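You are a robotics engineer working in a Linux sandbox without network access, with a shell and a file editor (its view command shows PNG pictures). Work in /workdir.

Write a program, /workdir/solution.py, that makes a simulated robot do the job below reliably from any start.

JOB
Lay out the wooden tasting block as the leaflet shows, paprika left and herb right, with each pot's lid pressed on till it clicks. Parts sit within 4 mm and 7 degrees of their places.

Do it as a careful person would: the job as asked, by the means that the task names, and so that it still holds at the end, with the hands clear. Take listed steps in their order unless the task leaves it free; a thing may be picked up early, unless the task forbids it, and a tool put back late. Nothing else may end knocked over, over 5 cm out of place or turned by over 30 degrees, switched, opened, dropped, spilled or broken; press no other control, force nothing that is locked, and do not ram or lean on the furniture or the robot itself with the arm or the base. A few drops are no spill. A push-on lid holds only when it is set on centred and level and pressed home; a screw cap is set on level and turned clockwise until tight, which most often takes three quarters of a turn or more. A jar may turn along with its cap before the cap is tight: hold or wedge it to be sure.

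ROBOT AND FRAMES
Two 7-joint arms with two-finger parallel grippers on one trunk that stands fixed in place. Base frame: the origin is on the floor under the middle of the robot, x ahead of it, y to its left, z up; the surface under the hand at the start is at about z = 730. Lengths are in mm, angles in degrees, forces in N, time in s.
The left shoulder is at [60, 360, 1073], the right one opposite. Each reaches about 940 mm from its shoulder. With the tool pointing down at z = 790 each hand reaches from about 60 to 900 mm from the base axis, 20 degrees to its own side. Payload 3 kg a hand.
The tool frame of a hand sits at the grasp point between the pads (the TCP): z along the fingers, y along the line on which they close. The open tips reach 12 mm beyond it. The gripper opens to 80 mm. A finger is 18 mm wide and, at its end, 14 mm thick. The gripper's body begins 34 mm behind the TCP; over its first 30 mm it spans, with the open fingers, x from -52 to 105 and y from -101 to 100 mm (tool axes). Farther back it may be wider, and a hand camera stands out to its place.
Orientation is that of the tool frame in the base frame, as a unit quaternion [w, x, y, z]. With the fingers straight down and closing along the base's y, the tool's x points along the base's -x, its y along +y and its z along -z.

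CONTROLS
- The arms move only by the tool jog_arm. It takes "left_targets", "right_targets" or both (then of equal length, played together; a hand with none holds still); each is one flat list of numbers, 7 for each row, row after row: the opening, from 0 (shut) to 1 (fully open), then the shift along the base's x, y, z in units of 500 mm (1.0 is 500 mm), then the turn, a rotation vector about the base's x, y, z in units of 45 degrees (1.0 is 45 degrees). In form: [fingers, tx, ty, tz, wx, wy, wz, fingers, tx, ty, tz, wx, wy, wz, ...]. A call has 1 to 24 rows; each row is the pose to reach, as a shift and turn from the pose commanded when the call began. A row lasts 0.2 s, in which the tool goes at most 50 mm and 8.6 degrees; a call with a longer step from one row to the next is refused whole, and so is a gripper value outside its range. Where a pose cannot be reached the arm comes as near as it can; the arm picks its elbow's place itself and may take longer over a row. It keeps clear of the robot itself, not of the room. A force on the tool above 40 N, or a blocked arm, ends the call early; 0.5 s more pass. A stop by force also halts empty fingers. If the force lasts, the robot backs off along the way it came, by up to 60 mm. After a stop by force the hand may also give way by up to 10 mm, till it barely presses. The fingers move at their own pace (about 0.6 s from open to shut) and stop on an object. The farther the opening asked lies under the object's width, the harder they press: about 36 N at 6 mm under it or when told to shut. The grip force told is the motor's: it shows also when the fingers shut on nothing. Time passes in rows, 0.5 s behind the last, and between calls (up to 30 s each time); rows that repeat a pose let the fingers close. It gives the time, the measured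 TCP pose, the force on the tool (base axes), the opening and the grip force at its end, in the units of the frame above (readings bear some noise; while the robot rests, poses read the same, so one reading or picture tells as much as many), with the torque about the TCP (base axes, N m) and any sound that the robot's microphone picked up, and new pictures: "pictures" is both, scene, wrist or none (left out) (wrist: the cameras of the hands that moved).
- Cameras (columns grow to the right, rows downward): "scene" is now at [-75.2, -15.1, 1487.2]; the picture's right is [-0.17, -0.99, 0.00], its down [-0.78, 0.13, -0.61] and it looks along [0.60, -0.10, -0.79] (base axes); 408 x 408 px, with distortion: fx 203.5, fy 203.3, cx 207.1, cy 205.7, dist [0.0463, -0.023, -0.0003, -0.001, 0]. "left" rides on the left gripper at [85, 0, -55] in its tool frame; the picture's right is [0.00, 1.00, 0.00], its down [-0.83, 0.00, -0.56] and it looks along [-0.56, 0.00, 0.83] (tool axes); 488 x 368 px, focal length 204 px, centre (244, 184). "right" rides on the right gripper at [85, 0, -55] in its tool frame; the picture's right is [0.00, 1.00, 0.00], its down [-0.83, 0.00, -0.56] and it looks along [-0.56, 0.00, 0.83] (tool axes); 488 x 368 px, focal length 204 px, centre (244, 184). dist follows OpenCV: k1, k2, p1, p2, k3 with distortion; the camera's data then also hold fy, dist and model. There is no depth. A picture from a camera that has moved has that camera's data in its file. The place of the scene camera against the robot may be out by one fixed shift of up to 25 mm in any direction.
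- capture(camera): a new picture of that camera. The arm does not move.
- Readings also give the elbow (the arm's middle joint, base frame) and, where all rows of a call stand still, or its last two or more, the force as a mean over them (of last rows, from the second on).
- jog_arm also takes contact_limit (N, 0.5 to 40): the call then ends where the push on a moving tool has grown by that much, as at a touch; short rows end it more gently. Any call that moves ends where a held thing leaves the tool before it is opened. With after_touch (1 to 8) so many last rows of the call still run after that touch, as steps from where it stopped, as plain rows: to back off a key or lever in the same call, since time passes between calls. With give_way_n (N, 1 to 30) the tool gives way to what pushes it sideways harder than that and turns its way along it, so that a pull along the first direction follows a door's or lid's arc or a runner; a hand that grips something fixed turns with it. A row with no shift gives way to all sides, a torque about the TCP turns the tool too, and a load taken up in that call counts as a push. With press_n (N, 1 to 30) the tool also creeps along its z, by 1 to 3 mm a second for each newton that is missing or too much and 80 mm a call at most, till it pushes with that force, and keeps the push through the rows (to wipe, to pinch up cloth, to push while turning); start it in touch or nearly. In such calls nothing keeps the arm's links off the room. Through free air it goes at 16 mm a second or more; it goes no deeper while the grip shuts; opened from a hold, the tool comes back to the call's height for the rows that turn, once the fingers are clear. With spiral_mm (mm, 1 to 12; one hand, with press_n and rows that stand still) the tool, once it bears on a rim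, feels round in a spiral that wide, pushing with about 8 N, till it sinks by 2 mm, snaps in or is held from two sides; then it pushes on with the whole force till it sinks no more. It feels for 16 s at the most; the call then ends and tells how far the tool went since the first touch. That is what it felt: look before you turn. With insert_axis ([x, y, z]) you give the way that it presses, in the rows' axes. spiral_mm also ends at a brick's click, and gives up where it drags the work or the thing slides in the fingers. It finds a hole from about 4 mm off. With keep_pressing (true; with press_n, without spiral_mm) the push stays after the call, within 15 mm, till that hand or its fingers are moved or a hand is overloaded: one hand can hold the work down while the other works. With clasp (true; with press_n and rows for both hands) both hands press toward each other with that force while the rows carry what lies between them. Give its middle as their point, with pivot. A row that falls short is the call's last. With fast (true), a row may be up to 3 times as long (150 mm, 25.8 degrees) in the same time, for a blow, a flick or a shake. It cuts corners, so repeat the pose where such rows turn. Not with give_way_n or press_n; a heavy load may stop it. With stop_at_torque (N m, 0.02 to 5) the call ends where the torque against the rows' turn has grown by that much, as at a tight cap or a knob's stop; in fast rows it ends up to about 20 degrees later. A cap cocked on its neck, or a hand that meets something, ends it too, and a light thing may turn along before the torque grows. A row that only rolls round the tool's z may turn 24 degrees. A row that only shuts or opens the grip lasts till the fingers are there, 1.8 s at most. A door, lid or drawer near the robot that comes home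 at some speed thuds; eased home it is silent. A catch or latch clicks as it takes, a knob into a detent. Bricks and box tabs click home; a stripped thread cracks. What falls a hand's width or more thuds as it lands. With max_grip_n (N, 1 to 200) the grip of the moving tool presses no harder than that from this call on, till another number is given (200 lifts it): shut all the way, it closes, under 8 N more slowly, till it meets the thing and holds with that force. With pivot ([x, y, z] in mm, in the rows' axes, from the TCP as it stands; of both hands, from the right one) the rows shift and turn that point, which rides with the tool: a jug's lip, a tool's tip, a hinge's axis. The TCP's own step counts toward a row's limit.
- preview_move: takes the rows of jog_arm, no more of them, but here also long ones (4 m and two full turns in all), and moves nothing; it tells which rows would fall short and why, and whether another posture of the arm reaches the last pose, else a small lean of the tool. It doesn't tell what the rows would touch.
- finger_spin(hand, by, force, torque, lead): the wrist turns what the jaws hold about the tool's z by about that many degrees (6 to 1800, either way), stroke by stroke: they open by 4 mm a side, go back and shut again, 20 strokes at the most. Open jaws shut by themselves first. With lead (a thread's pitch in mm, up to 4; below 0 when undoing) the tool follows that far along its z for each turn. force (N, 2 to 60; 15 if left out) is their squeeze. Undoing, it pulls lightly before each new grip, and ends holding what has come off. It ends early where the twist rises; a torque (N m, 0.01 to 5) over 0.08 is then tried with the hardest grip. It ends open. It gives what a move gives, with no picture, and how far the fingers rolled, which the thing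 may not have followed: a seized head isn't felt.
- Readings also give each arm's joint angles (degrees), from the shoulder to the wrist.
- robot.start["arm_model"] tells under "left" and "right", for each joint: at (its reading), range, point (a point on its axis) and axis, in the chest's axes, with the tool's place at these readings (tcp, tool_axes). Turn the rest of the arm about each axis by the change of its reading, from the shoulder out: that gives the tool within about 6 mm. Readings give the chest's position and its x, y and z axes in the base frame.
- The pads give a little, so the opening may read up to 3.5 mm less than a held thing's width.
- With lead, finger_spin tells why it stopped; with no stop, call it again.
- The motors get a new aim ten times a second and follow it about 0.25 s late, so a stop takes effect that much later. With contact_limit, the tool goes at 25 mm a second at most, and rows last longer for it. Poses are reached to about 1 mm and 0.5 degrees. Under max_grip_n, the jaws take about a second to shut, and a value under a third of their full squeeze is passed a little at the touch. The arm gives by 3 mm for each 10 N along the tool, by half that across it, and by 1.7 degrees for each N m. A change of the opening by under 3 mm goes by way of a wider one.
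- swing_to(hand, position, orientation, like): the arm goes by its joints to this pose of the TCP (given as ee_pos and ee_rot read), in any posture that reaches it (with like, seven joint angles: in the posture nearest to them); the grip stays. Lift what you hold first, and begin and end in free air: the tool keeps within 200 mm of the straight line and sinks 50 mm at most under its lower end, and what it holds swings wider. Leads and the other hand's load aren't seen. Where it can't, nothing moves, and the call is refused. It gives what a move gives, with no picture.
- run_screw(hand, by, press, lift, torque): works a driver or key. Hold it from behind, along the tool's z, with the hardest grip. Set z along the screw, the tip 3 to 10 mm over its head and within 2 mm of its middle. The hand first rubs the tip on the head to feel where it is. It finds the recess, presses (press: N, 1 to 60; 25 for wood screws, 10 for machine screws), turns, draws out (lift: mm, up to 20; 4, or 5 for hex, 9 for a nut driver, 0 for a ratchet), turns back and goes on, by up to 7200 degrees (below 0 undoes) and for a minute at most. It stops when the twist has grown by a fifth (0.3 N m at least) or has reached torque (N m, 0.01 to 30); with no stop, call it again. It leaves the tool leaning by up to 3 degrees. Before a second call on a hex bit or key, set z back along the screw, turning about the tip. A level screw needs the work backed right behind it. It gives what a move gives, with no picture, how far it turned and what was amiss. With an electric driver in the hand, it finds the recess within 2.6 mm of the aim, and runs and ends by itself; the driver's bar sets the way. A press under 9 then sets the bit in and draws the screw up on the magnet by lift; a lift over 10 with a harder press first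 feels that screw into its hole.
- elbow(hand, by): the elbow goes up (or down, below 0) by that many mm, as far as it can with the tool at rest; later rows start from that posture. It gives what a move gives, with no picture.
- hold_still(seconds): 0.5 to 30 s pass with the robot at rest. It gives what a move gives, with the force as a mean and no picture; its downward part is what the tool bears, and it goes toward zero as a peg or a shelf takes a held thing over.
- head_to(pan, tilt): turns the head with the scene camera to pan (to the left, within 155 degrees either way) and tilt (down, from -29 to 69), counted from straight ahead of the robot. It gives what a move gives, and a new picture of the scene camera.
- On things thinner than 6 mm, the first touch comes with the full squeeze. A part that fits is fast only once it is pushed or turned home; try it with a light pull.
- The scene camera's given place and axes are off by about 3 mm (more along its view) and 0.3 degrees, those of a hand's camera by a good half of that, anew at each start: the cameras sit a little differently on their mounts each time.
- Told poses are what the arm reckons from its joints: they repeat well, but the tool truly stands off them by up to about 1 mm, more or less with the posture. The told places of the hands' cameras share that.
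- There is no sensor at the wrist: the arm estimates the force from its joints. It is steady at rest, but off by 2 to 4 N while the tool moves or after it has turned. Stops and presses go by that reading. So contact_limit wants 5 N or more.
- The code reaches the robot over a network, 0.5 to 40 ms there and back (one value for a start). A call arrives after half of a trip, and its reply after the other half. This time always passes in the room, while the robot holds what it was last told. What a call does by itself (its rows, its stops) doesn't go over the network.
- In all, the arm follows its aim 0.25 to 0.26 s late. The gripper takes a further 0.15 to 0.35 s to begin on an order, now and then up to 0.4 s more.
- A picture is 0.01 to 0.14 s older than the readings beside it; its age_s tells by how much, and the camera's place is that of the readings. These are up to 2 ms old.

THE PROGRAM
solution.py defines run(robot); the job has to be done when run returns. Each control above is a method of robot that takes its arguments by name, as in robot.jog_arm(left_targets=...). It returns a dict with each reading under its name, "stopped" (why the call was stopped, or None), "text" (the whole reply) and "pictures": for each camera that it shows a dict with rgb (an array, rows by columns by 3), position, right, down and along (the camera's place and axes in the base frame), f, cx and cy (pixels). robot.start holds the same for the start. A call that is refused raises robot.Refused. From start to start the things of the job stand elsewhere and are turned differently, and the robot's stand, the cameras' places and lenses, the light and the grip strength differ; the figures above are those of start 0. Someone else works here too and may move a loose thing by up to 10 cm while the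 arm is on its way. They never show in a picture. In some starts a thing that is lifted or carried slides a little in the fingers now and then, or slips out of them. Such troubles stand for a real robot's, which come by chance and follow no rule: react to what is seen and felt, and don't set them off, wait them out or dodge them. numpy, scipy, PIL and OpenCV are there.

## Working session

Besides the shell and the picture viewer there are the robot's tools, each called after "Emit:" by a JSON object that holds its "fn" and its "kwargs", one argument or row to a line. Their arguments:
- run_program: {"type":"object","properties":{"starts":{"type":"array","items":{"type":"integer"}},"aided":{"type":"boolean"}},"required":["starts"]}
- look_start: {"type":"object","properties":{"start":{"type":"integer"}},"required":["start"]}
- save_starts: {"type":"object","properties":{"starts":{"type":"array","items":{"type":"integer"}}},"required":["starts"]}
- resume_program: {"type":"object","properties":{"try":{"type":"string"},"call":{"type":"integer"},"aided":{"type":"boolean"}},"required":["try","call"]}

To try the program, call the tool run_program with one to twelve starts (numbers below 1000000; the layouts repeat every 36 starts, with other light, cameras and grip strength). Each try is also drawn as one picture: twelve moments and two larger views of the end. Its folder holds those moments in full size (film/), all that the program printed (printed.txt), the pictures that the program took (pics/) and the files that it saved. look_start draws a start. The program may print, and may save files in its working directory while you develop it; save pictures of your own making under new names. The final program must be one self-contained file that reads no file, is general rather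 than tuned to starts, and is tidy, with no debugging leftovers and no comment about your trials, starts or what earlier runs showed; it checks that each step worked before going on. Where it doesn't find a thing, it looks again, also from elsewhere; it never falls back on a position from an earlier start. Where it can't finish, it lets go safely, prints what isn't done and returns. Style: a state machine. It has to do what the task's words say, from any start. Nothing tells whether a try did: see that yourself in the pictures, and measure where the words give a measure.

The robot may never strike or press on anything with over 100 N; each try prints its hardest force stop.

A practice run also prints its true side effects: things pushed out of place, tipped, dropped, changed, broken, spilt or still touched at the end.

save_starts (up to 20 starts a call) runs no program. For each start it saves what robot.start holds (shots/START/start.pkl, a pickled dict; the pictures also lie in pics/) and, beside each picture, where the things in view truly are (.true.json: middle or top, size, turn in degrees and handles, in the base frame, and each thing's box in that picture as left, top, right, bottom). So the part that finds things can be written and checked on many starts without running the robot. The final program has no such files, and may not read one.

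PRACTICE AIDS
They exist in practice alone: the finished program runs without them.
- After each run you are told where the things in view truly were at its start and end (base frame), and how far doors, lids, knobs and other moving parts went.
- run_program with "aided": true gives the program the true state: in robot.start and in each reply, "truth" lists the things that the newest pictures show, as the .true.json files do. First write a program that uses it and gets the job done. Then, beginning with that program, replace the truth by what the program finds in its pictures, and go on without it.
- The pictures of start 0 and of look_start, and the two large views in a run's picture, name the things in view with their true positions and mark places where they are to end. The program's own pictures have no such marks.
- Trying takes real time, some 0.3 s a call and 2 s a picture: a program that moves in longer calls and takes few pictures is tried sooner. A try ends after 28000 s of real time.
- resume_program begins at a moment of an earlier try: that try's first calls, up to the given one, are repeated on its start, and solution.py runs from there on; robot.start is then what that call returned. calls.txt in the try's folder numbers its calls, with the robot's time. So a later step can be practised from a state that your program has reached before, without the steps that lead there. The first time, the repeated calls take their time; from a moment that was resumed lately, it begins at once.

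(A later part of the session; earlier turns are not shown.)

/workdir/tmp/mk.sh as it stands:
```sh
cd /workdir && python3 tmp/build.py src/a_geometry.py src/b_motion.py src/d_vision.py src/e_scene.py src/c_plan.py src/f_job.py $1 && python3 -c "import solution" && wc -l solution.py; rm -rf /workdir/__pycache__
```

```bash
cd /workdir; cat src/d_vision.py
```

```text
from a_geometry import *

UP = np.array([0, 0, 1.0])
GREY, BLUE, NOT_WOOD = np.full(3, 1 / 3), np.array([0, 0, 1.0]), np.array([-0.3, 0, 1.0])
NOT_FLAVOUR = {"paprika": np.array([-0.75, 1.0, 0]), "herb": np.array([1.0, -0.7, 0])}


@dataclass
class Edges:
    """Points on a thing's edges, in its frame. Each has the directions along and across the edge, the normal of
    a face that must be turned to the camera for it to show, and a mix of colours that rises across it."""
    points: np.ndarray
    along: np.ndarray
    across: np.ndarray
    facing: np.ndarray
    mix: np.ndarray

    def __post_init__(self):
        for name, values in vars(self).items():
            setattr(self, name, np.broadcast_to(values, self.points.shape))

    def __add__(self, other):
        return Edges(*map(np.vstack, zip(vars(self).values(), vars(other).values())))

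    def __getitem__(self, chosen):
        return Edges(*(values[chosen] for values in vars(self).values()))

    def moved(self, pose):
        directions = (values @ pose[:3, :3].T for values in (self.along, self.across, self.facing))
        return Edges(apply(pose, self.points), *directions, self.mix)


def circle(x, y, z, diameter, mix=GREY):
    angles = np.linspace(0, 2 * np.pi, int(np.clip(1.1 * diameter, 16, 44)), endpoint=False)
    outward = np.c_[np.cos(angles), np.sin(angles), np.zeros_like(angles)]
    return Edges(outward * diameter / 2 + [x, y, z], np.cross(UP, outward), outward, UP, mix)


def rectangle(x, y, width, length, spacing, mix=GREY):
    points, outward = [], []
    for normal, depth, breadth in ((np.array([1.0, 0, 0]), width, length), (np.array([0, 1.0, 0]), length, width)):
        count = int((breadth - 3) / spacing) + 1
        for side in (normal, -normal):
            for offset in (np.arange(count) - (count - 1) / 2) * spacing:
                points.append(np.array([x, y, 0]) + side * depth / 2 + np.cross(UP, side) * offset)
                outward.append(side)
    return Edges(np.array(points), np.cross(UP, outward), np.array(outward), UP, mix)


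@dataclass
class Looks:
    """How a thing shows: the edges on its top that give it away, more that help to measure it, and the
    turn after which its top looks the same."""
    top: Edges
    edges: Edges
    symmetry: float


def slab_looks(size, openings, mix, symmetry):
    """Dark openings, and an outline: the top's where the wall is turned away, the foot's where the wall shows."""
    top = rectangle(0, 0, *size[:2], 5, mix)
    foot = top.moved(shift(z=-size[2]))
    outline = replace(top, facing=-top.across) + replace(foot, facing=foot.across)
    holes = [circle(x, y, 0, width) if width == length else rectangle(x, y, width, length, 5 if length > 20 else 2)
             for x, y, width, length in openings]
    rims = [replace(hole, facing=0.2 * UP - hole.across) if width > 20 else hole
            for hole, (_, _, width, _) in zip(holes, openings)]
    return Looks(sum(holes, top), sum(rims, outline), symmetry)


def pot_looks():
    """The dip inside its white rim, and the coloured band round the wall."""
    dip, upper, lower = circle(0, 0, 38, 39.5, BLUE), circle(0, 0, 28, 43.6, BLUE), circle(0, 0, 18, 43.6, BLUE)
    band = replace(upper, across=UP, facing=upper.across) + replace(lower, across=-UP, facing=lower.across)
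    return Looks(dip, dip + band, 0)


def lid_looks(mix):
    """The top edge where the wall is turned away, and the foot where the wall shows."""
    top, foot = circle(0, 0, 11.5, 50, mix), circle(0, 0, 0, 51, mix)
    return Looks(top, replace(top, facing=-top.across) + replace(foot, facing=foot.across), 0)


LOOKS = {
    ("board", None): Looks(*[rectangle(0, 0, *BOARD_SIZE, 12, -NOT_WOOD)] * 2, 180),
    ("block", None): slab_looks(BLOCK_SIZE, [(side * x, *rest) for x, *rest in sum(BLOCK_OPENINGS.values(), [])
                                             for side in (-1, 1)], NOT_WOOD, 360),
    ("holder", None): slab_looks(HOLDER_SIZE, sum(HOLDER_OPENINGS.values(), []), GREY, 360),
    **{("pot", flavour): pot_looks() for flavour in FLAVOURS},
    **{("lid", flavour): lid_looks(NOT_FLAVOUR[flavour]) for flavour in FLAVOURS},
}


def nudge(values):
    """A shift and a turn, given as six numbers, as a pose."""
    pose = shift(*values[:3])
    pose[:3, :3] = Rotation.from_rotvec(values[3:6], degrees=True).as_matrix()
    return pose


def tint_distances(rgb):
    """For each tint, how many pixels it is from anywhere in the picture to the nearest pixel of that tint.
    The bluest of the pale pixels are the board's, and give the picture's colour cast."""
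    colours = cv2.GaussianBlur(rgb, (0, 0), 0.6) + 10
    level, ratios = colours.mean(2), np.log(colours[..., [0, 2]] / colours[..., 1:2])
    white = (level > 60) & (colours.max(2) < 250) & (np.abs(ratios[..., 0] - 0.04) < 0.14) & (ratios[..., 1] > -0.26)
    cast, bright = 0.0, 255.0
    if white.any():
        blueness = ratios[white] @ [-1, 1]
        cast = np.median(ratios[white][blueness >= np.percentile(blueness, 70)], 0)
        bright = np.percentile(level[white], 90)
    red, blue = np.moveaxis(ratios - cast, -1, 0)
    neutral = (np.abs(red) < 0.12) & (np.abs(blue) < 0.16)
    paprika = (red > 0.3) & (blue < -0.35) & (red - 0.35 * blue > 0.55)
    masks = {"paprika": paprika, "herb": (red < 0.05) & (red + blue < -0.3),
             "wood": (red > 0.08) & (blue < -0.15) & ~paprika,
             "dark": neutral & (level < 0.6 * bright), "white": neutral & (level > 0.35 * bright)}
    return {tint: cv2.distanceTransform((~mask).astype(np.uint8), cv2.DIST_L2, 3) for tint, mask in masks.items()}


class View:
    """A picture of a hand's camera. A solid is a box that hides things: its pose, low corner and high corner."""

    def __init__(self, picture, arm, solids):
        self.rgb = picture["rgb"].astype(np.float32)
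        self.tints = tint_distances(self.rgb)
        self.focal, self.centre = picture["f"], np.array([picture["cx"], picture["cy"]]) - 0.5
        axes = Rotation.from_matrix(np.c_[picture["right"], picture["down"], picture["along"]])
        self.pose = arm.bias @ nudge(np.r_[picture["position"], axes.as_rotvec(degrees=True)]) @ arm.mount
        self.arm, self.solids = arm, solids

    @property
    def eye(self):
        return self.pose[:3, 3]

    def remounted(self, mount, bias=np.eye(4)):
        view = copy(self)
        view.pose = bias @ self.pose @ mount
        return view

    def project(self, points):
        local = (points - self.eye) @ self.pose[:3, :3]
        return local[..., :2] / np.maximum(local[..., 2:], 1e-3) * self.focal + self.centre

    def sample(self, pixels):
        """The colours at a grid of pixel positions."""
        return cv2.remap(self.rgb, pixels.astype(np.float32), None, cv2.INTER_CUBIC, borderMode=cv2.BORDER_REPLICATE)

    def tint_gaps(self, points, tint):
        """How far, in mm across the line of sight, each point is from anything of this tint."""
        height, width = self.rgb.shape[:2]
        pixels = np.round(self.project(points)).astype(int)
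        gaps = self.tints[tint][pixels[..., 1].clip(0, height - 1), pixels[..., 0].clip(0, width - 1)]
        return gaps * ((points - self.eye) @ self.pose[:3, 2]) / self.focal

    def first_hits(self, rays, solids):
        """How many times its own length each ray goes from the eye till it enters a solid."""
        hits = np.full(len(rays), np.inf)
        for pose, low, high in solids:
            eye, local = apply(inverse(pose), self.eye), rays @ pose[:3, :3] + 1e-9
            a, b = (low - eye) / local, (high - eye) / local
            enters, leaves = np.minimum(a, b).max(1), np.maximum(a, b).min(1)
            hits = np.where((enters <= leaves) & (leaves >= 0), np.minimum(hits, enters), hits)
        return hits

    def depths(self, solids):
        """A picture of how far along the line of sight the nearest solid is."""
        height, width = self.rgb.shape[:2]
        pixels = np.stack(np.meshgrid(np.arange(0.5, width, 2), np.arange(0.5, height, 2)), -1)
        rays = np.dstack([(pixels - self.centre) / self.focal, np.ones(pixels.shape[:2])]) @ self.pose[:3, :3].T
        hits = self.first_hits(rays.reshape(-1, 3), solids).reshape(pixels.shape[:2])
        return cv2.resize(hits.astype(np.float32), (width, height), interpolation=cv2.INTER_NEAREST)

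    def sees(self, points, solids=()):
        pixels = self.project(points)
        seen = ((pixels > 4) & (pixels < np.array(self.rgb.shape[1::-1]) - 5)).all(1)
        seen[seen] = self.first_hits(points[seen] - self.eye, [*self.solids, *solids]) > 1
        return seen

    def showing(self, edges, solids):
        return ((edges.facing * unit(self.eye - edges.points)).sum(1) > 0.03) & self.sees(edges.points, solids)

    def trace(self, edges, reach):
        """Look across each edge point, in quarters of a pixel out to reach: where it lies, the direction across,
        and how clearly the colours step up at each place (1 is just clear)."""
        pixels = self.project(edges.points)
        along = unit(self.project(edges.points + 0.1 * edges.along) - pixels)
        normals = along[:, ::-1] * [1, -1]
        normals *= np.sign(((self.project(edges.points + 0.1 * edges.across) - pixels) * normals).sum(1))[:, None]
        lines = pixels[:, None] + np.arange(-reach - 4, reach + 4.1, 0.25)[:, None] * normals[:, None]
        colours = sum(self.sample(lines + side * along[:, None]) for side in (-1, 0, 1)) / 3
        profiles = (colours * edges.mix[:, None]).sum(2)
        steps = gaussian_filter1d(profiles, 2.5, order=1) - 0.7 * gaussian_filter1d(profiles, 7, order=1).clip(0)
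        level = gaussian_filter1d(colours.mean(2), 12)
        return pixels, normals, (4 * steps / (0.8 + 0.02 * level))[:, 16:-16]


@dataclass
class Fit:
    """A thing's pose as the pictures show it. Of the edge points that should show, so many (count) and such
    a share (support) were found, and such a share in the last view; doubt is the uncertainty of its place."""
    pose: np.ndarray
    mount: np.ndarray
    count: int = 0
    support: float = 0.0
    last_support: float = 0.0
    doubt: float = np.inf


class Sighting:
    """The edges of a thing that some views should show, traced in their pictures."""

    def __init__(self, looks, pose, views, solids, reach):
        self.pose, self.views = pose, views
        edges = looks.edges.moved(pose)
        showing = [view.showing(edges, solids) for view in views]
        self.points = [looks.edges.points[chosen] for chosen in showing]
        traces = [view.trace(edges[chosen], reach) for view, chosen in zip(views, showing) if chosen.any()]
        nothing = np.zeros((0, 2)), np.zeros((0, 2)), np.zeros((0, int(8 * reach) + 1))
        self.pixels, self.normals, self.steps = map(np.vstack, zip(nothing, *traces))

    def slopes(self, count):
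        """How far each point goes across its edge as the thing (six numbers) and the camera (six more) move."""
        columns = []
        for step in np.eye(12)[:count] * 1e-3:
            pixels = np.vstack([view.remounted(nudge(step[6:])).project(apply(self.pose @ nudge(step), points))
                                for view, points in zip(self.views, self.points)])
            columns.append(((pixels - self.pixels) * self.normals).sum(1) / 1e-3)
        return np.stack(columns, 1)

    def peaks(self):
        """For each point, how far away the clearest step lies, and whether it is clear."""
        rows, places = np.arange(len(self.steps)), self.steps[:, 1:-1].argmax(1) + 1
        before, peak, after = (self.steps[rows, places + step] for step in (-1, 0, 1))
        places = places + 0.5 * np.clip((before - after) / (before - 2 * peak + after - 1e-9), -1, 1)
        return (places - self.steps.shape[1] // 2) / 4, peak >= np.maximum(np.maximum(before, after), 1)


def align(looks, pose, views, solids):
    """Of all poses within some millimetres and degrees, the one at which most edges are met."""
    sighting = Sighting(looks, pose, views, solids, 16)
    shifts, yaws = np.linspace(-9, 9, 25), np.linspace(-3, 3, 13) if looks.symmetry else [0.0]
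    moves = np.stack(np.meshgrid(shifts, shifts, 0, 0, 0, yaws), -1).reshape(-1, 6).astype(np.float32)
    scores = -0.05 * (moves[:, :2] ** 2).sum(1) - 0.3 * moves[:, 5] ** 2
    for slopes, steps in zip(sighting.slopes(6).astype(np.float32), sighting.steps):
        worth = np.r_[0, np.log(maximum_filter1d(steps, 3).clip(0.7, 8) / 0.7), 0]
        scores += worth.take((moves @ slopes * 4 + len(worth) / 2).astype(int), mode="clip")
    return pose @ nudge(moves[scores.argmax()])


ON_LEVEL = (6.0, 6.0, 0.01, 0.01, 0.01, 3.0)
MOUNT_PLAY = (1.5, 1.5, 3.0, 0.25, 0.25, 0.25)


def fit(looks, pose, views, solids=(), freedom=ON_LEVEL, reaches=(2, 1.5, 1.5)):
    """Move a pose until the thing's edges lie on those in the views. The freedom tells how far it is likely
    to be off; six more numbers let the camera move on its mount as well."""
    spread, start = np.array(freedom), align(looks, pose, views, solids)
    values = np.zeros(12)
    for reach in reaches:
        sighting = Sighting(looks, start @ nudge(values), [view.remounted(nudge(values[6:])) for view in views],
                            solids, reach)
        (misses, clear), slopes = sighting.peaks(), sighting.slopes(len(spread))
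        if not clear.any():
            return Fit(pose, np.eye(4))
        for width in reach * np.array([1, 0.7, 0.5, 0.4, 0.4]):
            weights = clear / (1 + (misses / width) ** 2) ** 2
            information = slopes.T @ (slopes * weights[:, None]) + np.diag(spread ** -2.0)
            step = np.linalg.solve(information, slopes.T @ (weights * misses) - values[:len(spread)] / spread ** 2)
            values[:len(spread)] += step
            misses = misses - slopes @ step
    met = clear & (np.abs(misses) < np.maximum(0.8, 0.6 * np.linalg.norm(slopes[:, :3], axis=1)))
    last = met[len(met) - len(sighting.points[-1]):]
    doubt = np.sqrt(np.linalg.eigvalsh(np.linalg.inv(information)[:2, :2]).max())
    return Fit(start @ nudge(values), nudge(values[6:]), met.sum(), met.mean(), last.sum() / max(len(last), 1), doubt)


def search(looks, views, foot, area, count):
    """The likeliest poses of a thing at the height foot, within an area (low and high corner), from above."""
    top = looks.top
    cell = max(2.5, np.linalg.norm(top.points[:, :2], axis=1).max() / 45)
    radius = int(np.linalg.norm(top.points[:, :2], axis=1).max() / cell) + 2
    xs, ys = (np.arange(low - radius * cell, high + radius * cell, cell) for low, high in zip(*area))
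    grid = np.stack(np.meshgrid(xs, ys, foot + top.points[0, 2], indexing="ij"), -1)[:, :, 0]
    rises, seen_by = np.zeros((2, len(xs), len(ys)), np.float32), 0
    for view in views:
        seen = view.sees(grid.reshape(-1, 3)).reshape(grid.shape[:2])
        seen = cv2.erode(seen.astype(np.uint8), np.ones((3, 3), np.uint8))
        colours = cv2.GaussianBlur(view.sample(view.project(grid)), (0, 0), 0.8)
        rise = np.array(np.gradient(colours @ top.mix[0])) / (10 + colours.mean(2))
        rises += seen * rise / (np.linalg.norm(rise, axis=0) + 0.05)
        seen_by = seen_by + seen
    rises /= np.maximum(seen_by, 1) ** 0.75
    best, best_yaw = np.full(grid.shape[:2], -np.inf), np.zeros(grid.shape[:2])
    for yaw in np.arange(0, looks.symmetry or 1, 2.5):
        edges, kernels = top.moved(turn("z", yaw)), np.zeros((2, 2 * radius + 1, 2 * radius + 1), np.float32)
        rows, columns = np.round(edges.points[:, :2] / cell).astype(int).T + radius
        np.add.at(kernels, (slice(None), rows, columns), edges.across[:, :2].T)
        scores = sum(cv2.filter2D(*pair, borderType=cv2.BORDER_CONSTANT) for pair in zip(rises, (-1, -1), kernels))
        best, best_yaw = np.maximum(best, scores), np.where(scores > best, yaw, best_yaw)
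    peaks = np.argwhere(best == maximum_filter(best, 9))
    peaks = peaks[((peaks >= radius) & (peaks < np.array(best.shape) - radius)).all(1)]
    peaks = peaks[np.argsort(-best[tuple(peaks.T)])[:count]]
    return [planar(xs[i], ys[j], foot, best_yaw[i, j]) for i, j in peaks]


def surface(boxes, spacing):
    """Small patches that cover some boxes: their middles, and their normals, as long as they are large."""
    middles, normals = [], []
    for low, high in np.array(boxes, float):
        cell = (high - low) / np.maximum(1, np.round((high - low) / spacing))
        for axis, normal in enumerate(np.eye(3) * cell.prod() / cell):
            for side, level in ((-1, low[axis]), (1, high[axis])):
                ticks = [[level] if i == axis else np.arange(low[i] + cell[i] / 2, high[i], cell[i]) for i in range(3)]
                middles.append(np.stack(np.meshgrid(*ticks), -1).reshape(-1, 3))
                normals.append(np.broadcast_to(side * normal, middles[-1].shape))
    return np.vstack(middles), np.vstack(normals)


def spoon_streaks(rgb):
    """How much yellower and paler each pixel is than its surroundings, as a spoon is on other wood."""
    colours, streaks = np.log(cv2.GaussianBlur(rgb, (0, 0), 1.3) + 6), 0.0
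    disc = cv2.getStructuringElement(cv2.MORPH_ELLIPSE, (27, 27))
    for mix, floor in (([-1, 2, -1], -np.inf), ([0, 0.15, 0], 0.0)):
        values = colours @ np.float32(mix)
        around = cv2.medianBlur((280 * values + 20).clip(0, 255).round().astype(np.uint8), 41) / 280 - 20 / 280
        streaks += np.maximum(values - np.maximum(around, cv2.morphologyEx(values, cv2.MORPH_OPEN, disc)), floor)
    return streaks


class Silhouettes:
    """Finds a thin part that lies any way up, as the pose in which it rests on the ground and covers most of its
    tint and least of anything else. Where solids of the same tint (alike) show, the tint tells little."""

    MIDDLE = shift(z=36)

    def __init__(self, kind, tint, views, solids, alike, ground):
        self.kind, self.views, self.ground = kind, views, ground
        self.depths = [view.depths([*view.solids, *solids]) for view in views]
        self.evidence = []
        for view, depths in zip(views, self.depths):
            tinted = cv2.morphologyEx((view.tints[tint] == 0).astype(np.uint8), cv2.MORPH_CLOSE, np.ones((5, 5)))
            explained = cv2.dilate((view.depths(alike) < depths + 1).astype(np.uint8), np.ones((7, 7)))
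            doubtful = 0.3
            if tint == "wood":
                inner = cv2.erode(tinted, np.ones((7, 7)))
                doubtful = inner * np.clip(15 * spoon_streaks(view.rgb) - 0.3, -0.5, 0.8)
            worth = np.where(tinted, np.where(explained, doubtful, 1.0), -1.0)
            self.evidence.append(cv2.GaussianBlur(worth.astype(np.float32), (0, 0), 1.0))
        self.random = np.random.default_rng(0)

    def readings(self, points):
        """For each view, what it tells of a grid of points, and whether they are in sight."""
        for view, depths, evidence in zip(self.views, self.depths, self.evidence):
            pixels = view.project(points).astype(np.float32)
            seen = (points - view.eye) @ view.pose[:3, 2] < cv2.remap(depths, pixels, None, cv2.INTER_NEAREST) + 2
            yield view, cv2.remap(evidence, pixels, None, cv2.INTER_LINEAR) * seen, seen

    def rate(self, centres, turns, spacing):
        """For each pose, the evidence that the part would cover, and the size of all that it would cover."""
        middles, normals = surface(SHAPES[self.kind], spacing)
        axes = turns.as_matrix().transpose(0, 2, 1)
        points, normals = (middles - self.MIDDLE[:3, 3]) @ axes + centres[:, None], normals @ axes
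        worth = size = 0.0
        for view, evidence, seen in self.readings(points):
            rays = view.eye - points
            sizes = (normals * rays).sum(2).clip(0) / (rays ** 2).sum(2) ** 1.5
            worth, size = worth + (sizes * evidence).sum(1), size + (sizes * seen).sum(1)
        hovering = (points[:, ::5, 2] - self.ground(points[:, ::5])).min(1)
        return worth - size * (hovering - 2).clip(0, 20) / 20, size

    def split(self, poses):
        middles = np.array(poses) @ self.MIDDLE
        return middles[:, :3, 3], Rotation.from_matrix(middles[:, :3, :3])

    def evolve(self, centres, turns, spread):
        """Keep the best poses and try others near them, ever nearer; gives the best one."""
        for step in np.geomspace(spread, 0.25, int(8 * np.log(4 * spread))):
            worth, _ = self.rate(centres, turns, max(2.5, min(6.0, 3 * step)))
            parents = np.repeat(np.argsort(-worth)[:max(6, int(8 * step))], 20)
            changes = self.random.normal(0, step, (len(parents), 6)) * self.random.random((len(parents), 6))
            changes[::20] = 0
            centres = centres[parents] + changes[:, :3]
            turns = Rotation.from_rotvec(3 * changes[:, 3:], degrees=True) * turns[parents]
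        return nudge(np.r_[centres[0], turns[0].as_rotvec(degrees=True)]) @ inverse(self.MIDDLE)

    def search(self, area, likely):
        """Start from places in an area (low and high corner) at which all views show the tint, and try the best
        pose turned end for end and sideways too. One of the likely poses is preferred if it does nearly as well.
        Gives the pose and how well it fits."""
        places = self.random.uniform([*area[0], TABLE_Z], [*area[1], TABLE_Z + 100], (1000, 500, 3))
        _, evidence, seen = zip(*self.readings(places))
        chances = (np.sum(evidence, 0) / (np.sum(seen, 0) + 1)).ravel()
        centres = np.repeat(places.reshape(-1, 3)[np.argsort(-chances)[:600]], 10, 0)
        rough = self.evolve(centres, Rotation.from_quat(self.random.normal(size=(len(centres), 4))), 8.0)
        variants = [rough @ self.MIDDLE @ turn("x" if self.kind == "cracker" else "y", angle) @ inverse(self.MIDDLE)
                    for angle in range(0, 360, 90)]
        poses = [self.evolve(*self.split([variant]), 4.0) for variant in variants] + likely
        worth, size = self.rate(*self.split(poses), 2.5)
        best = np.argmax(worth * np.where(np.arange(len(poses)) < len(variants), 0.8, 1.0))
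        return poses[best], worth[best] / (size[best] + 0.005)
```

```bash
cd /workdir; ls runs | tail -12; grep -n -E "DROP|SETBACK|STOPPED" runs/022_start15/notes.txt | cut -c1-170 | head -50
```

```text
020_start239
020_start240
020_start241
020_start242
020_start243
020_start244
021_start3
021_start8
022_start15
022_start22
022_start4
022_start7
143: 332.8 #223 DROP paprika pot f 0.00 pic 51
179: 402.5 #266 DROP herb pot f 0.13 pic 61
216: 459.8 #305 DROP paprika lid f 0.00 pic 71
255: 521.4 #348 DROP herb lid f 0.00 pic 81
293: 578.1 #388 DROP spoon f 0.00 pic 91
297: 582.2 #393   SETBACK the spoon slipped out
308: 622.8 #416   SETBACK the fingers did not close on the spoon
327: 710.7 #464   SETBACK the fingers did not close on the spoon
333: 729.6 #475   SETBACK the fingers did not close on the spoon
339: 748.4 #486   SETBACK the fingers did not close on the spoon
345: 767.3 #497   SETBACK the fingers did not close on the spoon
351: 785.9 #508   SETBACK the fingers did not close on the spoon
357: 804.7 #519   SETBACK the fingers did not close on the spoon
363: 823.9 #530   SETBACK the fingers did not close on the spoon
369: 842.5 #541   SETBACK the fingers did not close on the spoon
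375: 861.6 #552   SETBACK the fingers did not close on the spoon
381: 880.5 #563   SETBACK the fingers did not close on the spoon
387: 899.3 #574   SETBACK the fingers did not close on the spoon
```

```bash
cd /workdir; for s in 4 7 22; do echo == $s; grep -E "DROP|SETBACK|STOPPED" runs/022_start$s/notes.txt | cut -c1-170 | head -40; done
```

```text
== 4
 304.0 #210 DROP paprika pot f 0.00 pic 51
 360.5 #249 DROP herb pot f 0.00 pic 61
 365.9 #254   SETBACK the herb pot slipped out
 424.3 #295 DROP paprika lid f 0.45 pic 73
 429.2 #300   SETBACK the paprika lid slipped out
 773.2 #548 DROP herb lid f 0.79 pic 160
 778.0 #553   SETBACK the herb lid slipped out
1034.7 #740 DROP spoon f 0.00 pic 227
1147.5 #815   SETBACK the spoon did not go in
1196.9 #854   SETBACK the spoon did not go in
1247.0 #893   SETBACK the spoon did not go in
1298.7 #932   SETBACK the spoon did not go in
1379.7 #991   SETBACK the spoon did not go in
1430.1 #1030   SETBACK the spoon did not go in
1575.7 #1123   SETBACK the fingers did not close on the herb sign
1575.7 #1124   STOPPED stopped in row 1 (right hand): the force on the tool passed its limit at 40 N (the readings are from after the stop); the commanded pose is now the
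1617.7 #1146   SETBACK the fingers did not close on the herb sign
1659.0 #1169   SETBACK the fingers did not close on the herb sign
== 7
 365.8 #234 DROP paprika pot f 0.00 pic 51
 428.3 #277 DROP herb pot f 0.66 pic 61
 433.0 #282   SETBACK the herb pot slipped out
 531.3 #351 DROP paprika lid f 0.00 pic 85
 589.7 #396   STOPPED stopped in row 2 (right hand): it sank and bears again, or is held from two sides; the commanded pose is now the measured one
 616.5 #411 DROP spoon f 0.00 pic 102
 706.3 #468 DROP spoon f 0.96 pic 115
 710.5 #473   SETBACK the spoon slipped out
 776.1 #509   STOPPED stopped in row 1 (left hand): the held thing left the tool; the commanded pose is now the measured one
 784.1 #513   SETBACK the spoon slipped out
== 22
 327.0 #214 DROP paprika pot f 0.60 pic 51
 461.5 #306 DROP herb pot f 0.58 pic 80
 466.5 #311   SETBACK the herb pot slipped out
 537.1 #355 DROP herb lid f 0.23 pic 92
 581.7 #384   STOPPED stopped in row 2 (right hand): it sank and bears again, or is held from two sides; the commanded pose is now the measured one
 606.2 #400 DROP spoon f 0.84 pic 102
 673.3 #445 DROP spoon f 0.00 pic 115
 715.2 #471   STOPPED stopped in row 1 (left hand): the force on the tool passed its limit at 40 N (the readings are from after the stop); the commanded pose is now the m
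 716.3 #471   SETBACK the fingers did not close on the spoon
 776.1 #507   STOPPED stopped in row 1 (right hand): the held thing left the tool; the commanded pose is now the measured one
 786.1 #511   SETBACK the spoon slipped out
```

```bash
cd /workdir; sh tmp/mk.sh tmp/dev.py; tail -3 solution.py
```

```text
1890 solution.py
        note('END cpu %.0f' % (time.process_time() - t0))
        open('notes.txt', 'w').write('\n'.join(NOTES) + '\n')
        pickle.dump(LOG, open('log.pkl', 'wb')); pickle.dump(CALLS, open('calls.pkl', 'wb'))
```

Emit:
{"fn": "run_program", "kwargs": {
  "starts": [245,246,247,248,249,250,251,243,234]
}}

```text
start 245: the program ran to its end; ended at 542 s after 360 calls; force stops 0; side effects: none; picture: runs/023_start245/film.png
truly, at the start (base frame, mm): tasting block middle [728.0, -222.0, 752.0], turned -172.0 degrees; paprika cracker middle [675.0, -393.0, 777.0], turned -90.0 degrees; paprika cracker middle [675.0, 79.0, 777.0], turned -90.0 degrees; paprika cracker middle [675.0, -449.0, 777.0], turned -90.0 degrees; paprika dip pot middle [774.0, -12.0, 759.0], turned 104.0 degrees; tasting spoon middle [657.0, -27.0, 785.0], turned -90.0 degrees; paprika sign middle [693.0, -494.0, 776.0], turned -90.0 degrees; herb cracker middle [675.0, 107.0, 777.0], turned -90.0 degrees; herb cracker middle [675.0, -421.0, 777.0], turned -90.0 degrees; herb cracker middle [675.0, 51.0, 777.0], turned -90.0 degrees; herb dip pot middle [856.0, -387.0, 759.0], turned -159.0 degrees; tasting spoon middle [657.0, -527.0, 785.0], turned -90.0 degrees; herb sign middle [693.0, 6.0, 776.0], turned -90.0 degrees; orange pot lid middle [768.0, -522.0, 746.0], turned 13.0 degrees; green pot lid middle [758.0, 157.0, 744.0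], turned 90.0 degrees; slotted holder middle [675.0, -460.0, 750.0], turned -90.0 degrees
truly, at the end (base frame, mm): tasting block middle [728.0, -222.0, 752.0], turned -172.0 degrees; paprika cracker middle [754.0, -254.0, 779.0], turned -173.0 degrees; paprika cracker middle [805.0, -248.0, 779.0], turned -173.0 degrees; paprika cracker middle [778.0, -252.0, 780.0], turned -172.0 degrees; paprika dip pot middle [769.0, -178.0, 765.0], turned -8.0 degrees; tasting spoon middle [826.0, -171.0, 787.0], turned -172.0 degrees; paprika sign middle [840.0, -243.0, 778.0], turned -173.0 degrees; herb cracker middle [711.0, -260.0, 779.0], turned -172.0 degrees; herb cracker middle [685.0, -264.0, 779.0], turned -173.0 degrees; herb cracker middle [660.0, -268.0, 779.0], turned -172.0 degrees; herb dip pot middle [678.0, -191.0, 765.0], turned 143.0 degrees; tasting spoon middle [620.0, -198.0, 787.0], turned -172.0 degrees; herb sign middle [626.0, -271.0, 778.0], turned -172.0 degrees; orange pot lid middle [769.0, -178.0, 783.0], turned 119.0 degrees; green pot lid middle [678.0, -191.0, 783.0], turned -115.0 degrees; slotted holder middle [675.0, -460.0, 750.0], turned -90.0 degrees
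Done: every part is in its place, and both lids clicked.

start 246: the program ran to its end; ended at 552 s after 351 calls; force stops 0; side effects: none; picture: runs/023_start246/film.png
truly, at the start (base frame, mm): tasting block middle [705.0, -90.0, 752.0], turned -172.0 degrees; paprika cracker middle [675.0, -293.0, 777.0], turned -90.0 degrees; paprika cracker middle [675.0, 179.0, 777.0], turned -90.0 degrees; paprika cracker middle [675.0, -349.0, 777.0], turned -90.0 degrees; paprika dip pot middle [880.0, 54.0, 759.0], turned 177.0 degrees; tasting spoon middle [657.0, 73.0, 785.0], turned -90.0 degrees; paprika sign middle [693.0, -394.0, 776.0], turned -90.0 degrees; herb cracker middle [675.0, 207.0, 777.0], turned -90.0 degrees; herb cracker middle [675.0, -321.0, 777.0], turned -90.0 degrees; herb cracker middle [675.0, 151.0, 777.0], turned -90.0 degrees; herb dip pot middle [829.0, -372.0, 759.0], turned -13.0 degrees; tasting spoon middle [657.0, -427.0, 785.0], turned -90.0 degrees; herb sign middle [693.0, 106.0, 776.0], turned -90.0 degrees; orange pot lid middle [785.0, -450.0, 746.0], turned 81.0 degrees; green pot lid middle [895.0, 212.0, 746.0], turned 66.0 degrees; slotted holder middle [675.0, 140.0, 750.0], turned -90.0 degrees
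truly, at the end (base frame, mm): tasting block middle [705.0, -90.0, 752.0], turned -172.0 degrees; paprika cracker middle [732.0, -122.0, 779.0], turned -172.0 degrees; paprika cracker middle [784.0, -115.0, 779.0], turned -172.0 degrees; paprika cracker middle [758.0, -119.0, 779.0], turned -172.0 degrees; paprika dip pot middle [744.0, -46.0, 765.0], turned 106.0 degrees; tasting spoon middle [803.0, -39.0, 787.0], turned -172.0 degrees; paprika sign middle [818.0, -110.0, 778.0], turned -172.0 degrees; herb cracker middle [661.0, -131.0, 779.0], turned -172.0 degrees; herb cracker middle [688.0, -128.0, 779.0], turned -172.0 degrees; herb cracker middle [636.0, -136.0, 779.0], turned -172.0 degrees; herb dip pot middle [655.0, -59.0, 765.0], turned 90.0 degrees; tasting spoon middle [597.0, -67.0, 787.0], turned -172.0 degrees; herb sign middle [602.0, -139.0, 778.0], turned -172.0 degrees; orange pot lid middle [744.0, -46.0, 783.0], turned 172.0 degrees; green pot lid middle [655.0, -59.0, 783.0], turned 26.0 degrees; slotted holder middle [675.0, -360.0, 750.0], turned -90.0 degrees
Done: every part is in its place, and both lids clicked.

start 247: the program ran to its end; ended at 604 s after 398 calls; force stops 0; side effects: none; picture: runs/023_start247/film.png
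truly, at the start (base frame, mm): tasting block middle [645.0, -122.0, 752.0], turned -154.0 degrees; paprika cracker middle [666.0, -300.0, 777.0], turned -90.0 degrees; paprika cracker middle [667.0, 172.0, 777.0], turned -90.0 degrees; paprika cracker middle [666.0, -356.0, 777.0], turned -90.0 degrees; paprika dip pot middle [826.0, 83.0, 759.0], turned -94.0 degrees; tasting spoon middle [648.0, 66.0, 785.0], turned -90.0 degrees; paprika sign middle [683.0, -401.0, 776.0], turned -90.0 degrees; herb cracker middle [667.0, 200.0, 777.0], turned -90.0 degrees; herb cracker middle [666.0, -328.0, 777.0], turned -90.0 degrees; herb cracker middle [667.0, 144.0, 777.0], turned -90.0 degrees; herb dip pot middle [868.0, -323.0, 759.0], turned 127.0 degrees; tasting spoon middle [647.0, -434.0, 785.0], turned -90.0 degrees; herb sign middle [685.0, 99.0, 776.0], turned -90.0 degrees; orange pot lid middle [749.0, -367.0, 746.0], turned 6.0 degrees; green pot lid middle [850.0, 184.0, 746.0], turned -10.0 degrees; slotted holder middle [666.0, -367.0, 750.0], turned -90.0 degrees
truly, at the end (base frame, mm): tasting block middle [645.0, -122.0, 752.0], turned -154.0 degrees; paprika cracker middle [680.0, -145.0, 779.0], turned -154.0 degrees; paprika cracker middle [726.0, -121.0, 779.0], turned -153.0 degrees; paprika cracker middle [703.0, -132.0, 779.0], turned -153.0 degrees; paprika dip pot middle [668.0, -69.0, 765.0], turned -125.0 degrees; tasting spoon middle [721.0, -41.0, 787.0], turned -153.0 degrees; paprika sign middle [757.0, -105.0, 778.0], turned -153.0 degrees; herb cracker middle [640.0, -163.0, 779.0], turned -154.0 degrees; herb cracker middle [595.0, -188.0, 779.0], turned -153.0 degrees; herb cracker middle [618.0, -174.0, 779.0], turned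 -154.0 degrees; herb dip pot middle [588.0, -109.0, 765.0], turned 55.0 degrees; tasting spoon middle [535.0, -134.0, 787.0], turned -154.0 degrees; herb sign middle [564.0, -202.0, 778.0], turned -154.0 degrees; orange pot lid middle [668.0, -69.0, 783.0], turned 113.0 degrees; green pot lid middle [588.0, -109.0, 783.0], turned -39.0 degrees; slotted holder middle [666.0, -367.0, 750.0], turned -90.0 degrees
GRASP: the right hand was stopped: stopped in row 8 (right hand): the held thing left the tool; the commanded pose is now the measured one
Done: every part is in its place, and both lids clicked.

start 248: the program ran to its end; ended at 554 s after 385 calls; force stops 0; side effects: none; picture: runs/023_start248/film.png
truly, at the start (base frame, mm): tasting block middle [658.0, -169.0, 752.0], turned -177.0 degrees; paprika cracker middle [612.0, -353.0, 777.0], turned -91.0 degrees; paprika cracker middle [619.0, 119.0, 777.0], turned -91.0 degrees; paprika cracker middle [611.0, -409.0, 777.0], turned -91.0 degrees; paprika dip pot middle [799.0, -37.0, 759.0], turned 168.0 degrees; tasting spoon middle [599.0, 13.0, 785.0], turned -91.0 degrees; paprika sign middle [629.0, -455.0, 776.0], turned -91.0 degrees; herb cracker middle [619.0, 147.0, 777.0], turned -91.0 degrees; herb cracker middle [612.0, -381.0, 777.0], turned -91.0 degrees; herb cracker middle [618.0, 91.0, 777.0], turned -91.0 degrees; herb dip pot middle [802.0, -453.0, 759.0], turned 85.0 degrees; tasting spoon middle [592.0, -487.0, 785.0], turned -91.0 degrees; herb sign middle [636.0, 45.0, 776.0], turned -91.0 degrees; orange pot lid middle [767.0, -520.0, 746.0], turned -84.0 degrees; green pot lid middle [760.0, 43.0, 746.0], turned -104.0 degrees; slotted holder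 middle [618.0, 80.0, 750.0], turned -91.0 degrees
truly, at the end (base frame, mm): tasting block middle [658.0, -169.0, 752.0], turned -177.0 degrees; paprika cracker middle [683.0, -201.0, 780.0], turned -177.0 degrees; paprika cracker middle [733.0, -199.0, 779.0], turned -177.0 degrees; paprika cracker middle [708.0, -200.0, 779.0], turned -177.0 degrees; paprika dip pot middle [700.0, -128.0, 765.0], turned 58.0 degrees; tasting spoon middle [759.0, -125.0, 787.0], turned -177.0 degrees; paprika sign middle [767.0, -198.0, 778.0], turned -177.0 degrees; herb cracker middle [637.0, -204.0, 779.0], turned -177.0 degrees; herb cracker middle [612.0, -205.0, 779.0], turned -177.0 degrees; herb cracker middle [588.0, -207.0, 779.0], turned -177.0 degrees; herb dip pot middle [612.0, -133.0, 765.0], turned -163.0 degrees; herb sign middle [551.0, -209.0, 778.0], turned -177.0 degrees; orange pot lid middle [700.0, -128.0, 783.0], turned 9.0 degrees; green pot lid middle [612.0, -133.0, 783.0], turned -152.0 degrees; slotted holder middle [611.0, -420.0, 750.0], turned -91.0 degrees; red cloth middle [689.0, -664.0, 735.0], its own corners [[824.0, -594.0, 731.0], [817.0, -739.0, 731.0], [567.0, -765.0, 731.0], [559.0, -628.0, 731.0]], 56% lying open
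GRASP: the right hand was stopped: stopped in row 7 (right hand): the held thing left the tool; the commanded pose is now the measured one
Done: every part is in its place, and both lids clicked.

start 249: the program ran to its end; ended at 592 s after 384 calls; force stops 0; side effects: none; picture: runs/023_start249/film.png
truly, at the start (base frame, mm): tasting block middle [734.0, -213.0, 752.0], turned 44.0 degrees; paprika cracker middle [675.0, -393.0, 777.0], turned -90.0 degrees; paprika cracker middle [675.0, 79.0, 777.0], turned -90.0 degrees; paprika cracker middle [675.0, -449.0, 777.0], turned -90.0 degrees; paprika dip pot middle [836.0, -15.0, 759.0], turned -63.0 degrees; tasting spoon middle [657.0, -27.0, 785.0], turned -90.0 degrees; paprika sign middle [693.0, -494.0, 776.0], turned -90.0 degrees; herb cracker middle [675.0, 107.0, 777.0], turned -90.0 degrees; herb cracker middle [675.0, -421.0, 777.0], turned -90.0 degrees; herb cracker middle [675.0, 51.0, 777.0], turned -90.0 degrees; herb dip pot middle [779.0, -404.0, 759.0], turned 28.0 degrees; tasting spoon middle [657.0, -527.0, 785.0], turned -90.0 degrees; herb sign middle [693.0, 6.0, 776.0], turned -90.0 degrees; orange pot lid middle [885.0, -492.0, 746.0], turned 153.0 degrees; green pot lid middle [833.0, 119.0, 746.0], turned 60.0 degrees; slotted holder middle [675.0, 40.0, 750.0], turned -90.0 degrees
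truly, at the end (base frame, mm): tasting block middle [734.0, -213.0, 752.0], turned 44.0 degrees; paprika cracker middle [695.0, -202.0, 779.0], turned 44.0 degrees; paprika cracker middle [657.0, -238.0, 779.0], turned 44.0 degrees; paprika cracker middle [676.0, -220.0, 779.0], turned 44.0 degrees; paprika dip pot middle [730.0, -271.0, 765.0], turned 56.0 degrees; tasting spoon middle [835.0, -167.0, 787.0], turned 44.0 degrees; paprika sign middle [633.0, -262.0, 778.0], turned 44.0 degrees; herb cracker middle [726.0, -172.0, 779.0], turned 44.0 degrees; herb cracker middle [745.0, -153.0, 779.0], turned 44.0 degrees; herb cracker middle [763.0, -136.0, 779.0], turned 44.0 degrees; herb dip pot middle [794.0, -208.0, 765.0], turned -6.0 degrees; tasting spoon middle [686.0, -312.0, 787.0], turned 44.0 degrees; herb sign middle [788.0, -112.0, 778.0], turned 44.0 degrees; orange pot lid middle [730.0, -271.0, 783.0], turned -99.0 degrees; green pot lid middle [794.0, -208.0, 783.0], turned -14.0 degrees; slotted holder middle [675.0, -460.0, 750.0], turned -90.0 degrees
GRASP: the right hand was stopped: stopped in row 5 (right hand): the held thing left the tool; the commanded pose is now the measured one
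Done: every part is in its place, and both lids clicked.

start 250: the program ran to its end; ended at 900 s after 579 calls; force stops 0; side effects: none; picture: runs/023_start250/film.png
truly, at the start (base frame, mm): tasting block middle [656.0, -119.0, 752.0], turned -36.0 degrees; paprika cracker middle [675.0, -293.0, 777.0], turned -90.0 degrees; paprika cracker middle [675.0, 179.0, 777.0], turned -90.0 degrees; paprika cracker middle [675.0, -349.0, 777.0], turned -90.0 degrees; paprika dip pot middle [876.0, -4.0, 759.0], turned -62.0 degrees; tasting spoon middle [657.0, 73.0, 785.0], turned -90.0 degrees; paprika sign middle [693.0, -394.0, 776.0], turned -90.0 degrees; herb cracker middle [675.0, 207.0, 777.0], turned -90.0 degrees; herb cracker middle [675.0, -321.0, 777.0], turned -90.0 degrees; herb cracker middle [675.0, 151.0, 777.0], turned -90.0 degrees; herb dip pot middle [850.0, -210.0, 759.0], turned -156.0 degrees; tasting spoon middle [657.0, -427.0, 785.0], turned -90.0 degrees; herb sign middle [693.0, 106.0, 776.0], turned -90.0 degrees; orange pot lid middle [765.0, -306.0, 746.0], turned -38.0 degrees; green pot lid middle [794.0, 119.0, 746.0], turned 79.0 degrees; spice jar middle [420.0, -573.0, 1340.0], turned 168.0 degrees
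truly, at the end (base frame, mm): tasting block middle [657.0, -119.0, 752.0], turned -36.0 degrees; paprika cracker middle [660.0, -77.0, 779.0], turned -36.0 degrees; paprika cracker middle [617.0, -47.0, 779.0], turned -37.0 degrees; paprika cracker middle [638.0, -62.0, 779.0], turned -36.0 degrees; paprika dip pot middle [539.0, 102.0, 749.0], turned -149.0 degrees; tasting spoon middle [549.0, -88.0, 787.0], turned -37.0 degrees; paprika sign middle [589.0, -27.0, 778.0], turned -36.0 degrees; herb cracker middle [695.0, -103.0, 779.0], turned -36.0 degrees; herb cracker middle [716.0, -118.0, 779.0], turned -36.0 degrees; herb cracker middle [736.0, -134.0, 779.0], turned -36.0 degrees; herb dip pot middle [671.0, -176.0, 765.0], turned -109.0 degrees; tasting spoon middle [718.0, -211.0, 787.0], turned -36.0 degrees; herb sign middle [764.0, -155.0, 778.0], turned -36.0 degrees; orange pot lid middle [539.0, -390.0, 736.0], turned -46.0 degrees; green pot lid middle [671.0, -176.0, 783.0], turned 102.0 degrees; slotted holder middle [675.0, -360.0, 750.0], turned -90.0 degrees
GRASP: the left hand was stopped: stopped in row 5 (left hand): the held thing left the tool; the commanded pose is now the measured one
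PRESS_LID: the paprika lid did not click
PRESS_LID: the paprika lid did not click
PRESS_LID: the paprika lid did not click
PRESS_LID: the paprika lid did not click
PRESS_LID: the paprika lid did not click
PRESS_LID: the paprika lid did not click
PRESS_LID: the paprika lid did not click
PRESS_LID: the paprika lid did not click
PRESS_LID: the paprika lid did not click
PRESS_LID: the paprika lid did not click
PRESS_LID: the paprika lid did not click
PRESS_LID: the paprika lid did not click
Not done: 1 x paprika pot, 1 x paprika lid

start 251: the program ran to its end; ended at 550 s after 362 calls; force stops 0; side effects: none; picture: runs/023_start251/film.png
truly, at the start (base frame, mm): tasting block middle [486.0, -46.0, 752.0], turned -175.0 degrees; paprika cracker middle [541.0, -276.0, 777.0], turned -93.0 degrees; paprika cracker middle [566.0, 195.0, 777.0], turned -93.0 degrees; paprika cracker middle [538.0, -332.0, 777.0], turned -93.0 degrees; paprika dip pot middle [692.0, 66.0, 759.0], turned -114.0 degrees; tasting spoon middle [542.0, 90.0, 785.0], turned -93.0 degrees; paprika sign middle [553.0, -378.0, 776.0], turned -93.0 degrees; herb cracker middle [568.0, 223.0, 777.0], turned -93.0 degrees; herb cracker middle [539.0, -304.0, 777.0], turned -93.0 degrees; herb cracker middle [565.0, 167.0, 777.0], turned -93.0 degrees; herb dip pot middle [733.0, -245.0, 759.0], turned 6.0 degrees; tasting spoon middle [515.0, -409.0, 785.0], turned -93.0 degrees; herb sign middle [580.0, 121.0, 776.0], turned -93.0 degrees; orange pot lid middle [743.0, -332.0, 746.0], turned 5.0 degrees; green pot lid middle [666.0, 161.0, 746.0], turned 146.0 degrees; slotted holder middle [537.0, -343.0, 750.0], turned -93.0 degrees
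truly, at the end (base frame, mm): tasting block middle [486.0, -46.0, 752.0], turned -175.0 degrees; paprika cracker middle [566.0, -73.0, 779.0], turned -175.0 degrees; paprika cracker middle [512.0, -78.0, 779.0], turned -175.0 degrees; paprika cracker middle [540.0, -76.0, 779.0], turned -175.0 degrees; tasting spoon middle [589.0, 1.0, 787.0], turned -173.0 degrees; paprika sign middle [596.0, -71.0, 778.0], turned -175.0 degrees; herb cracker middle [468.0, -83.0, 779.0], turned -175.0 degrees; herb cracker middle [443.0, -84.0, 780.0], turned -175.0 degrees; herb cracker middle [416.0, -86.0, 779.0], turned -175.0 degrees; herb sign middle [381.0, -90.0, 778.0], turned -175.0 degrees; orange pot lid middle [526.0, -3.0, 783.0], turned 70.0 degrees; green pot lid middle [439.0, -11.0, 783.0], turned 106.0 degrees; slotted holder middle [537.0, -343.0, 750.0], turned -93.0 degrees; red cloth middle [640.0, -614.0, 735.0], its own corners [[775.0, -543.0, 731.0], [768.0, -689.0, 731.0], [517.0, -714.0, 731.0], [510.0, -578.0, 731.0]], 56% lying open; cream cloth middle [657.0, 400.0, 739.0], its own corners [[534.0, 305.0, 731.0], [541.0, 456.0, 731.0], [779.0, 501.0, 731.0], [778.0, 340.0, 731.0]], 43% lying open; slotted holder middle [564.0, 156.0, 750.0], turned -93.0 degrees
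Done: every part is in its place, and both lids clicked.

start 243: the program ran to its end; ended at 828 s after 486 calls; force stops 0; side effects: none; picture: runs/023_start243/film.png
truly, at the start (base frame, mm): tasting block middle [562.0, -197.0, 752.0], turned 35.0 degrees; paprika cracker middle [575.0, -393.0, 777.0], turned -90.0 degrees; paprika cracker middle [575.0, 79.0, 777.0], turned -90.0 degrees; paprika cracker middle [575.0, -449.0, 777.0], turned -90.0 degrees; paprika dip pot middle [792.0, 55.0, 759.0], turned 103.0 degrees; tasting spoon middle [557.0, -27.0, 785.0], turned -90.0 degrees; paprika sign middle [593.0, -494.0, 776.0], turned -90.0 degrees; herb cracker middle [575.0, 107.0, 777.0], turned -90.0 degrees; herb cracker middle [575.0, -421.0, 777.0], turned -90.0 degrees; herb cracker middle [575.0, 51.0, 777.0], turned -90.0 degrees; herb dip pot middle [677.0, -375.0, 759.0], turned -90.0 degrees; tasting spoon middle [557.0, -527.0, 785.0], turned -90.0 degrees; herb sign middle [593.0, 6.0, 776.0], turned -90.0 degrees; orange pot lid middle [772.0, -547.0, 746.0], turned 41.0 degrees; green pot lid middle [676.0, 100.0, 746.0], turned 2.0 degrees; slotted holder middle [575.0, -460.0, 750.0], turned -90.0 degrees
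truly, at the end (base frame, mm): tasting block middle [562.0, -197.0, 752.0], turned 35.0 degrees; paprika cracker middle [523.0, -182.0, 779.0], turned 36.0 degrees; paprika cracker middle [481.0, -212.0, 779.0], turned 35.0 degrees; paprika cracker middle [502.0, -196.0, 779.0], turned 36.0 degrees; paprika dip pot middle [548.0, -254.0, 765.0], turned 74.0 degrees; tasting spoon middle [669.0, -168.0, 787.0], turned 35.0 degrees; paprika sign middle [453.0, -231.0, 778.0], turned 36.0 degrees; herb cracker middle [559.0, -155.0, 779.0], turned -144.0 degrees; herb cracker middle [601.0, -125.0, 779.0], turned 36.0 degrees; herb cracker middle [581.0, -139.0, 779.0], turned 35.0 degrees; herb dip pot middle [621.0, -203.0, 765.0], turned -133.0 degrees; tasting spoon middle [499.0, -289.0, 787.0], turned 34.0 degrees; herb sign middle [630.0, -105.0, 778.0], turned 36.0 degrees; orange pot lid middle [548.0, -254.0, 783.0], turned 8.0 degrees; green pot lid middle [621.0, -203.0, 783.0], turned -63.0 degrees; slotted holder middle [575.0, -460.0, 750.0], turned -90.0 degrees
CARRY: the right arm was stopped: stopped (right hand): the held thing left the tool; the commanded pose is now the measured one
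GRASP: the fingers did not get round the herb cracker
GRASP: the fingers did not get round the herb cracker
GRASP: the fingers did not get round the herb cracker
Done: every part is in its place, and both lids clicked.

start 234: the program ran to its end; ended at 546 s after 363 calls; force stops 0; side effects: none; picture: runs/023_start234/film.png
truly, at the start (base frame, mm): tasting block middle [657.0, -40.0, 752.0], turned 178.0 degrees; paprika cracker middle [614.0, -286.0, 777.0], turned -90.0 degrees; paprika cracker middle [617.0, 186.0, 777.0], turned -90.0 degrees; paprika cracker middle [614.0, -342.0, 777.0], turned -90.0 degrees; paprika dip pot middle [835.0, 159.0, 759.0], turned 50.0 degrees; tasting spoon middle [598.0, 80.0, 785.0], turned -90.0 degrees; paprika sign middle [631.0, -387.0, 776.0], turned -90.0 degrees; herb cracker middle [617.0, 214.0, 777.0], turned -90.0 degrees; herb cracker middle [614.0, -314.0, 777.0], turned -90.0 degrees; herb cracker middle [616.0, 158.0, 777.0], turned -90.0 degrees; herb dip pot middle [769.0, -188.0, 759.0], turned -132.0 degrees; tasting spoon middle [595.0, -420.0, 785.0], turned -90.0 degrees; herb sign middle [634.0, 113.0, 776.0], turned -90.0 degrees; orange pot lid middle [756.0, -385.0, 746.0], turned -108.0 degrees; green pot lid middle [742.0, 186.0, 746.0], turned -90.0 degrees; slotted holder middle [616.0, 147.0, 750.0], turned -90.0 degrees
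truly, at the end (base frame, mm): tasting block middle [657.0, -39.0, 752.0], turned 178.0 degrees; paprika cracker middle [729.0, -77.0, 779.0], turned 178.0 degrees; paprika cracker middle [679.0, -74.0, 779.0], turned 177.0 degrees; paprika cracker middle [704.0, -76.0, 779.0], turned 178.0 degrees; paprika dip pot middle [705.0, -2.0, 765.0], turned -24.0 degrees; tasting spoon middle [763.0, -6.0, 787.0], turned 178.0 degrees; paprika sign middle [763.0, -78.0, 778.0], turned 178.0 degrees; herb cracker middle [635.0, -72.0, 779.0], turned 178.0 degrees; herb cracker middle [582.0, -71.0, 779.0], turned 178.0 degrees; herb cracker middle [609.0, -71.0, 779.0], turned 178.0 degrees; herb dip pot middle [615.0, 1.0, 765.0], turned -6.0 degrees; herb sign middle [547.0, -69.0, 778.0], turned 177.0 degrees; orange pot lid middle [705.0, -2.0, 783.0], turned -41.0 degrees; green pot lid middle [615.0, 1.0, 783.0], turned 174.0 degrees; slotted holder middle [613.0, -353.0, 750.0], turned -90.0 degrees; red cloth middle [689.0, -614.0, 735.0], its own corners [[824.0, -544.0, 731.0], [817.0, -689.0, 731.0], [567.0, -715.0, 731.0], [559.0, -578.0, 731.0]], 56% lying open
Done: every part is in its place, and both lids clicked.
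```

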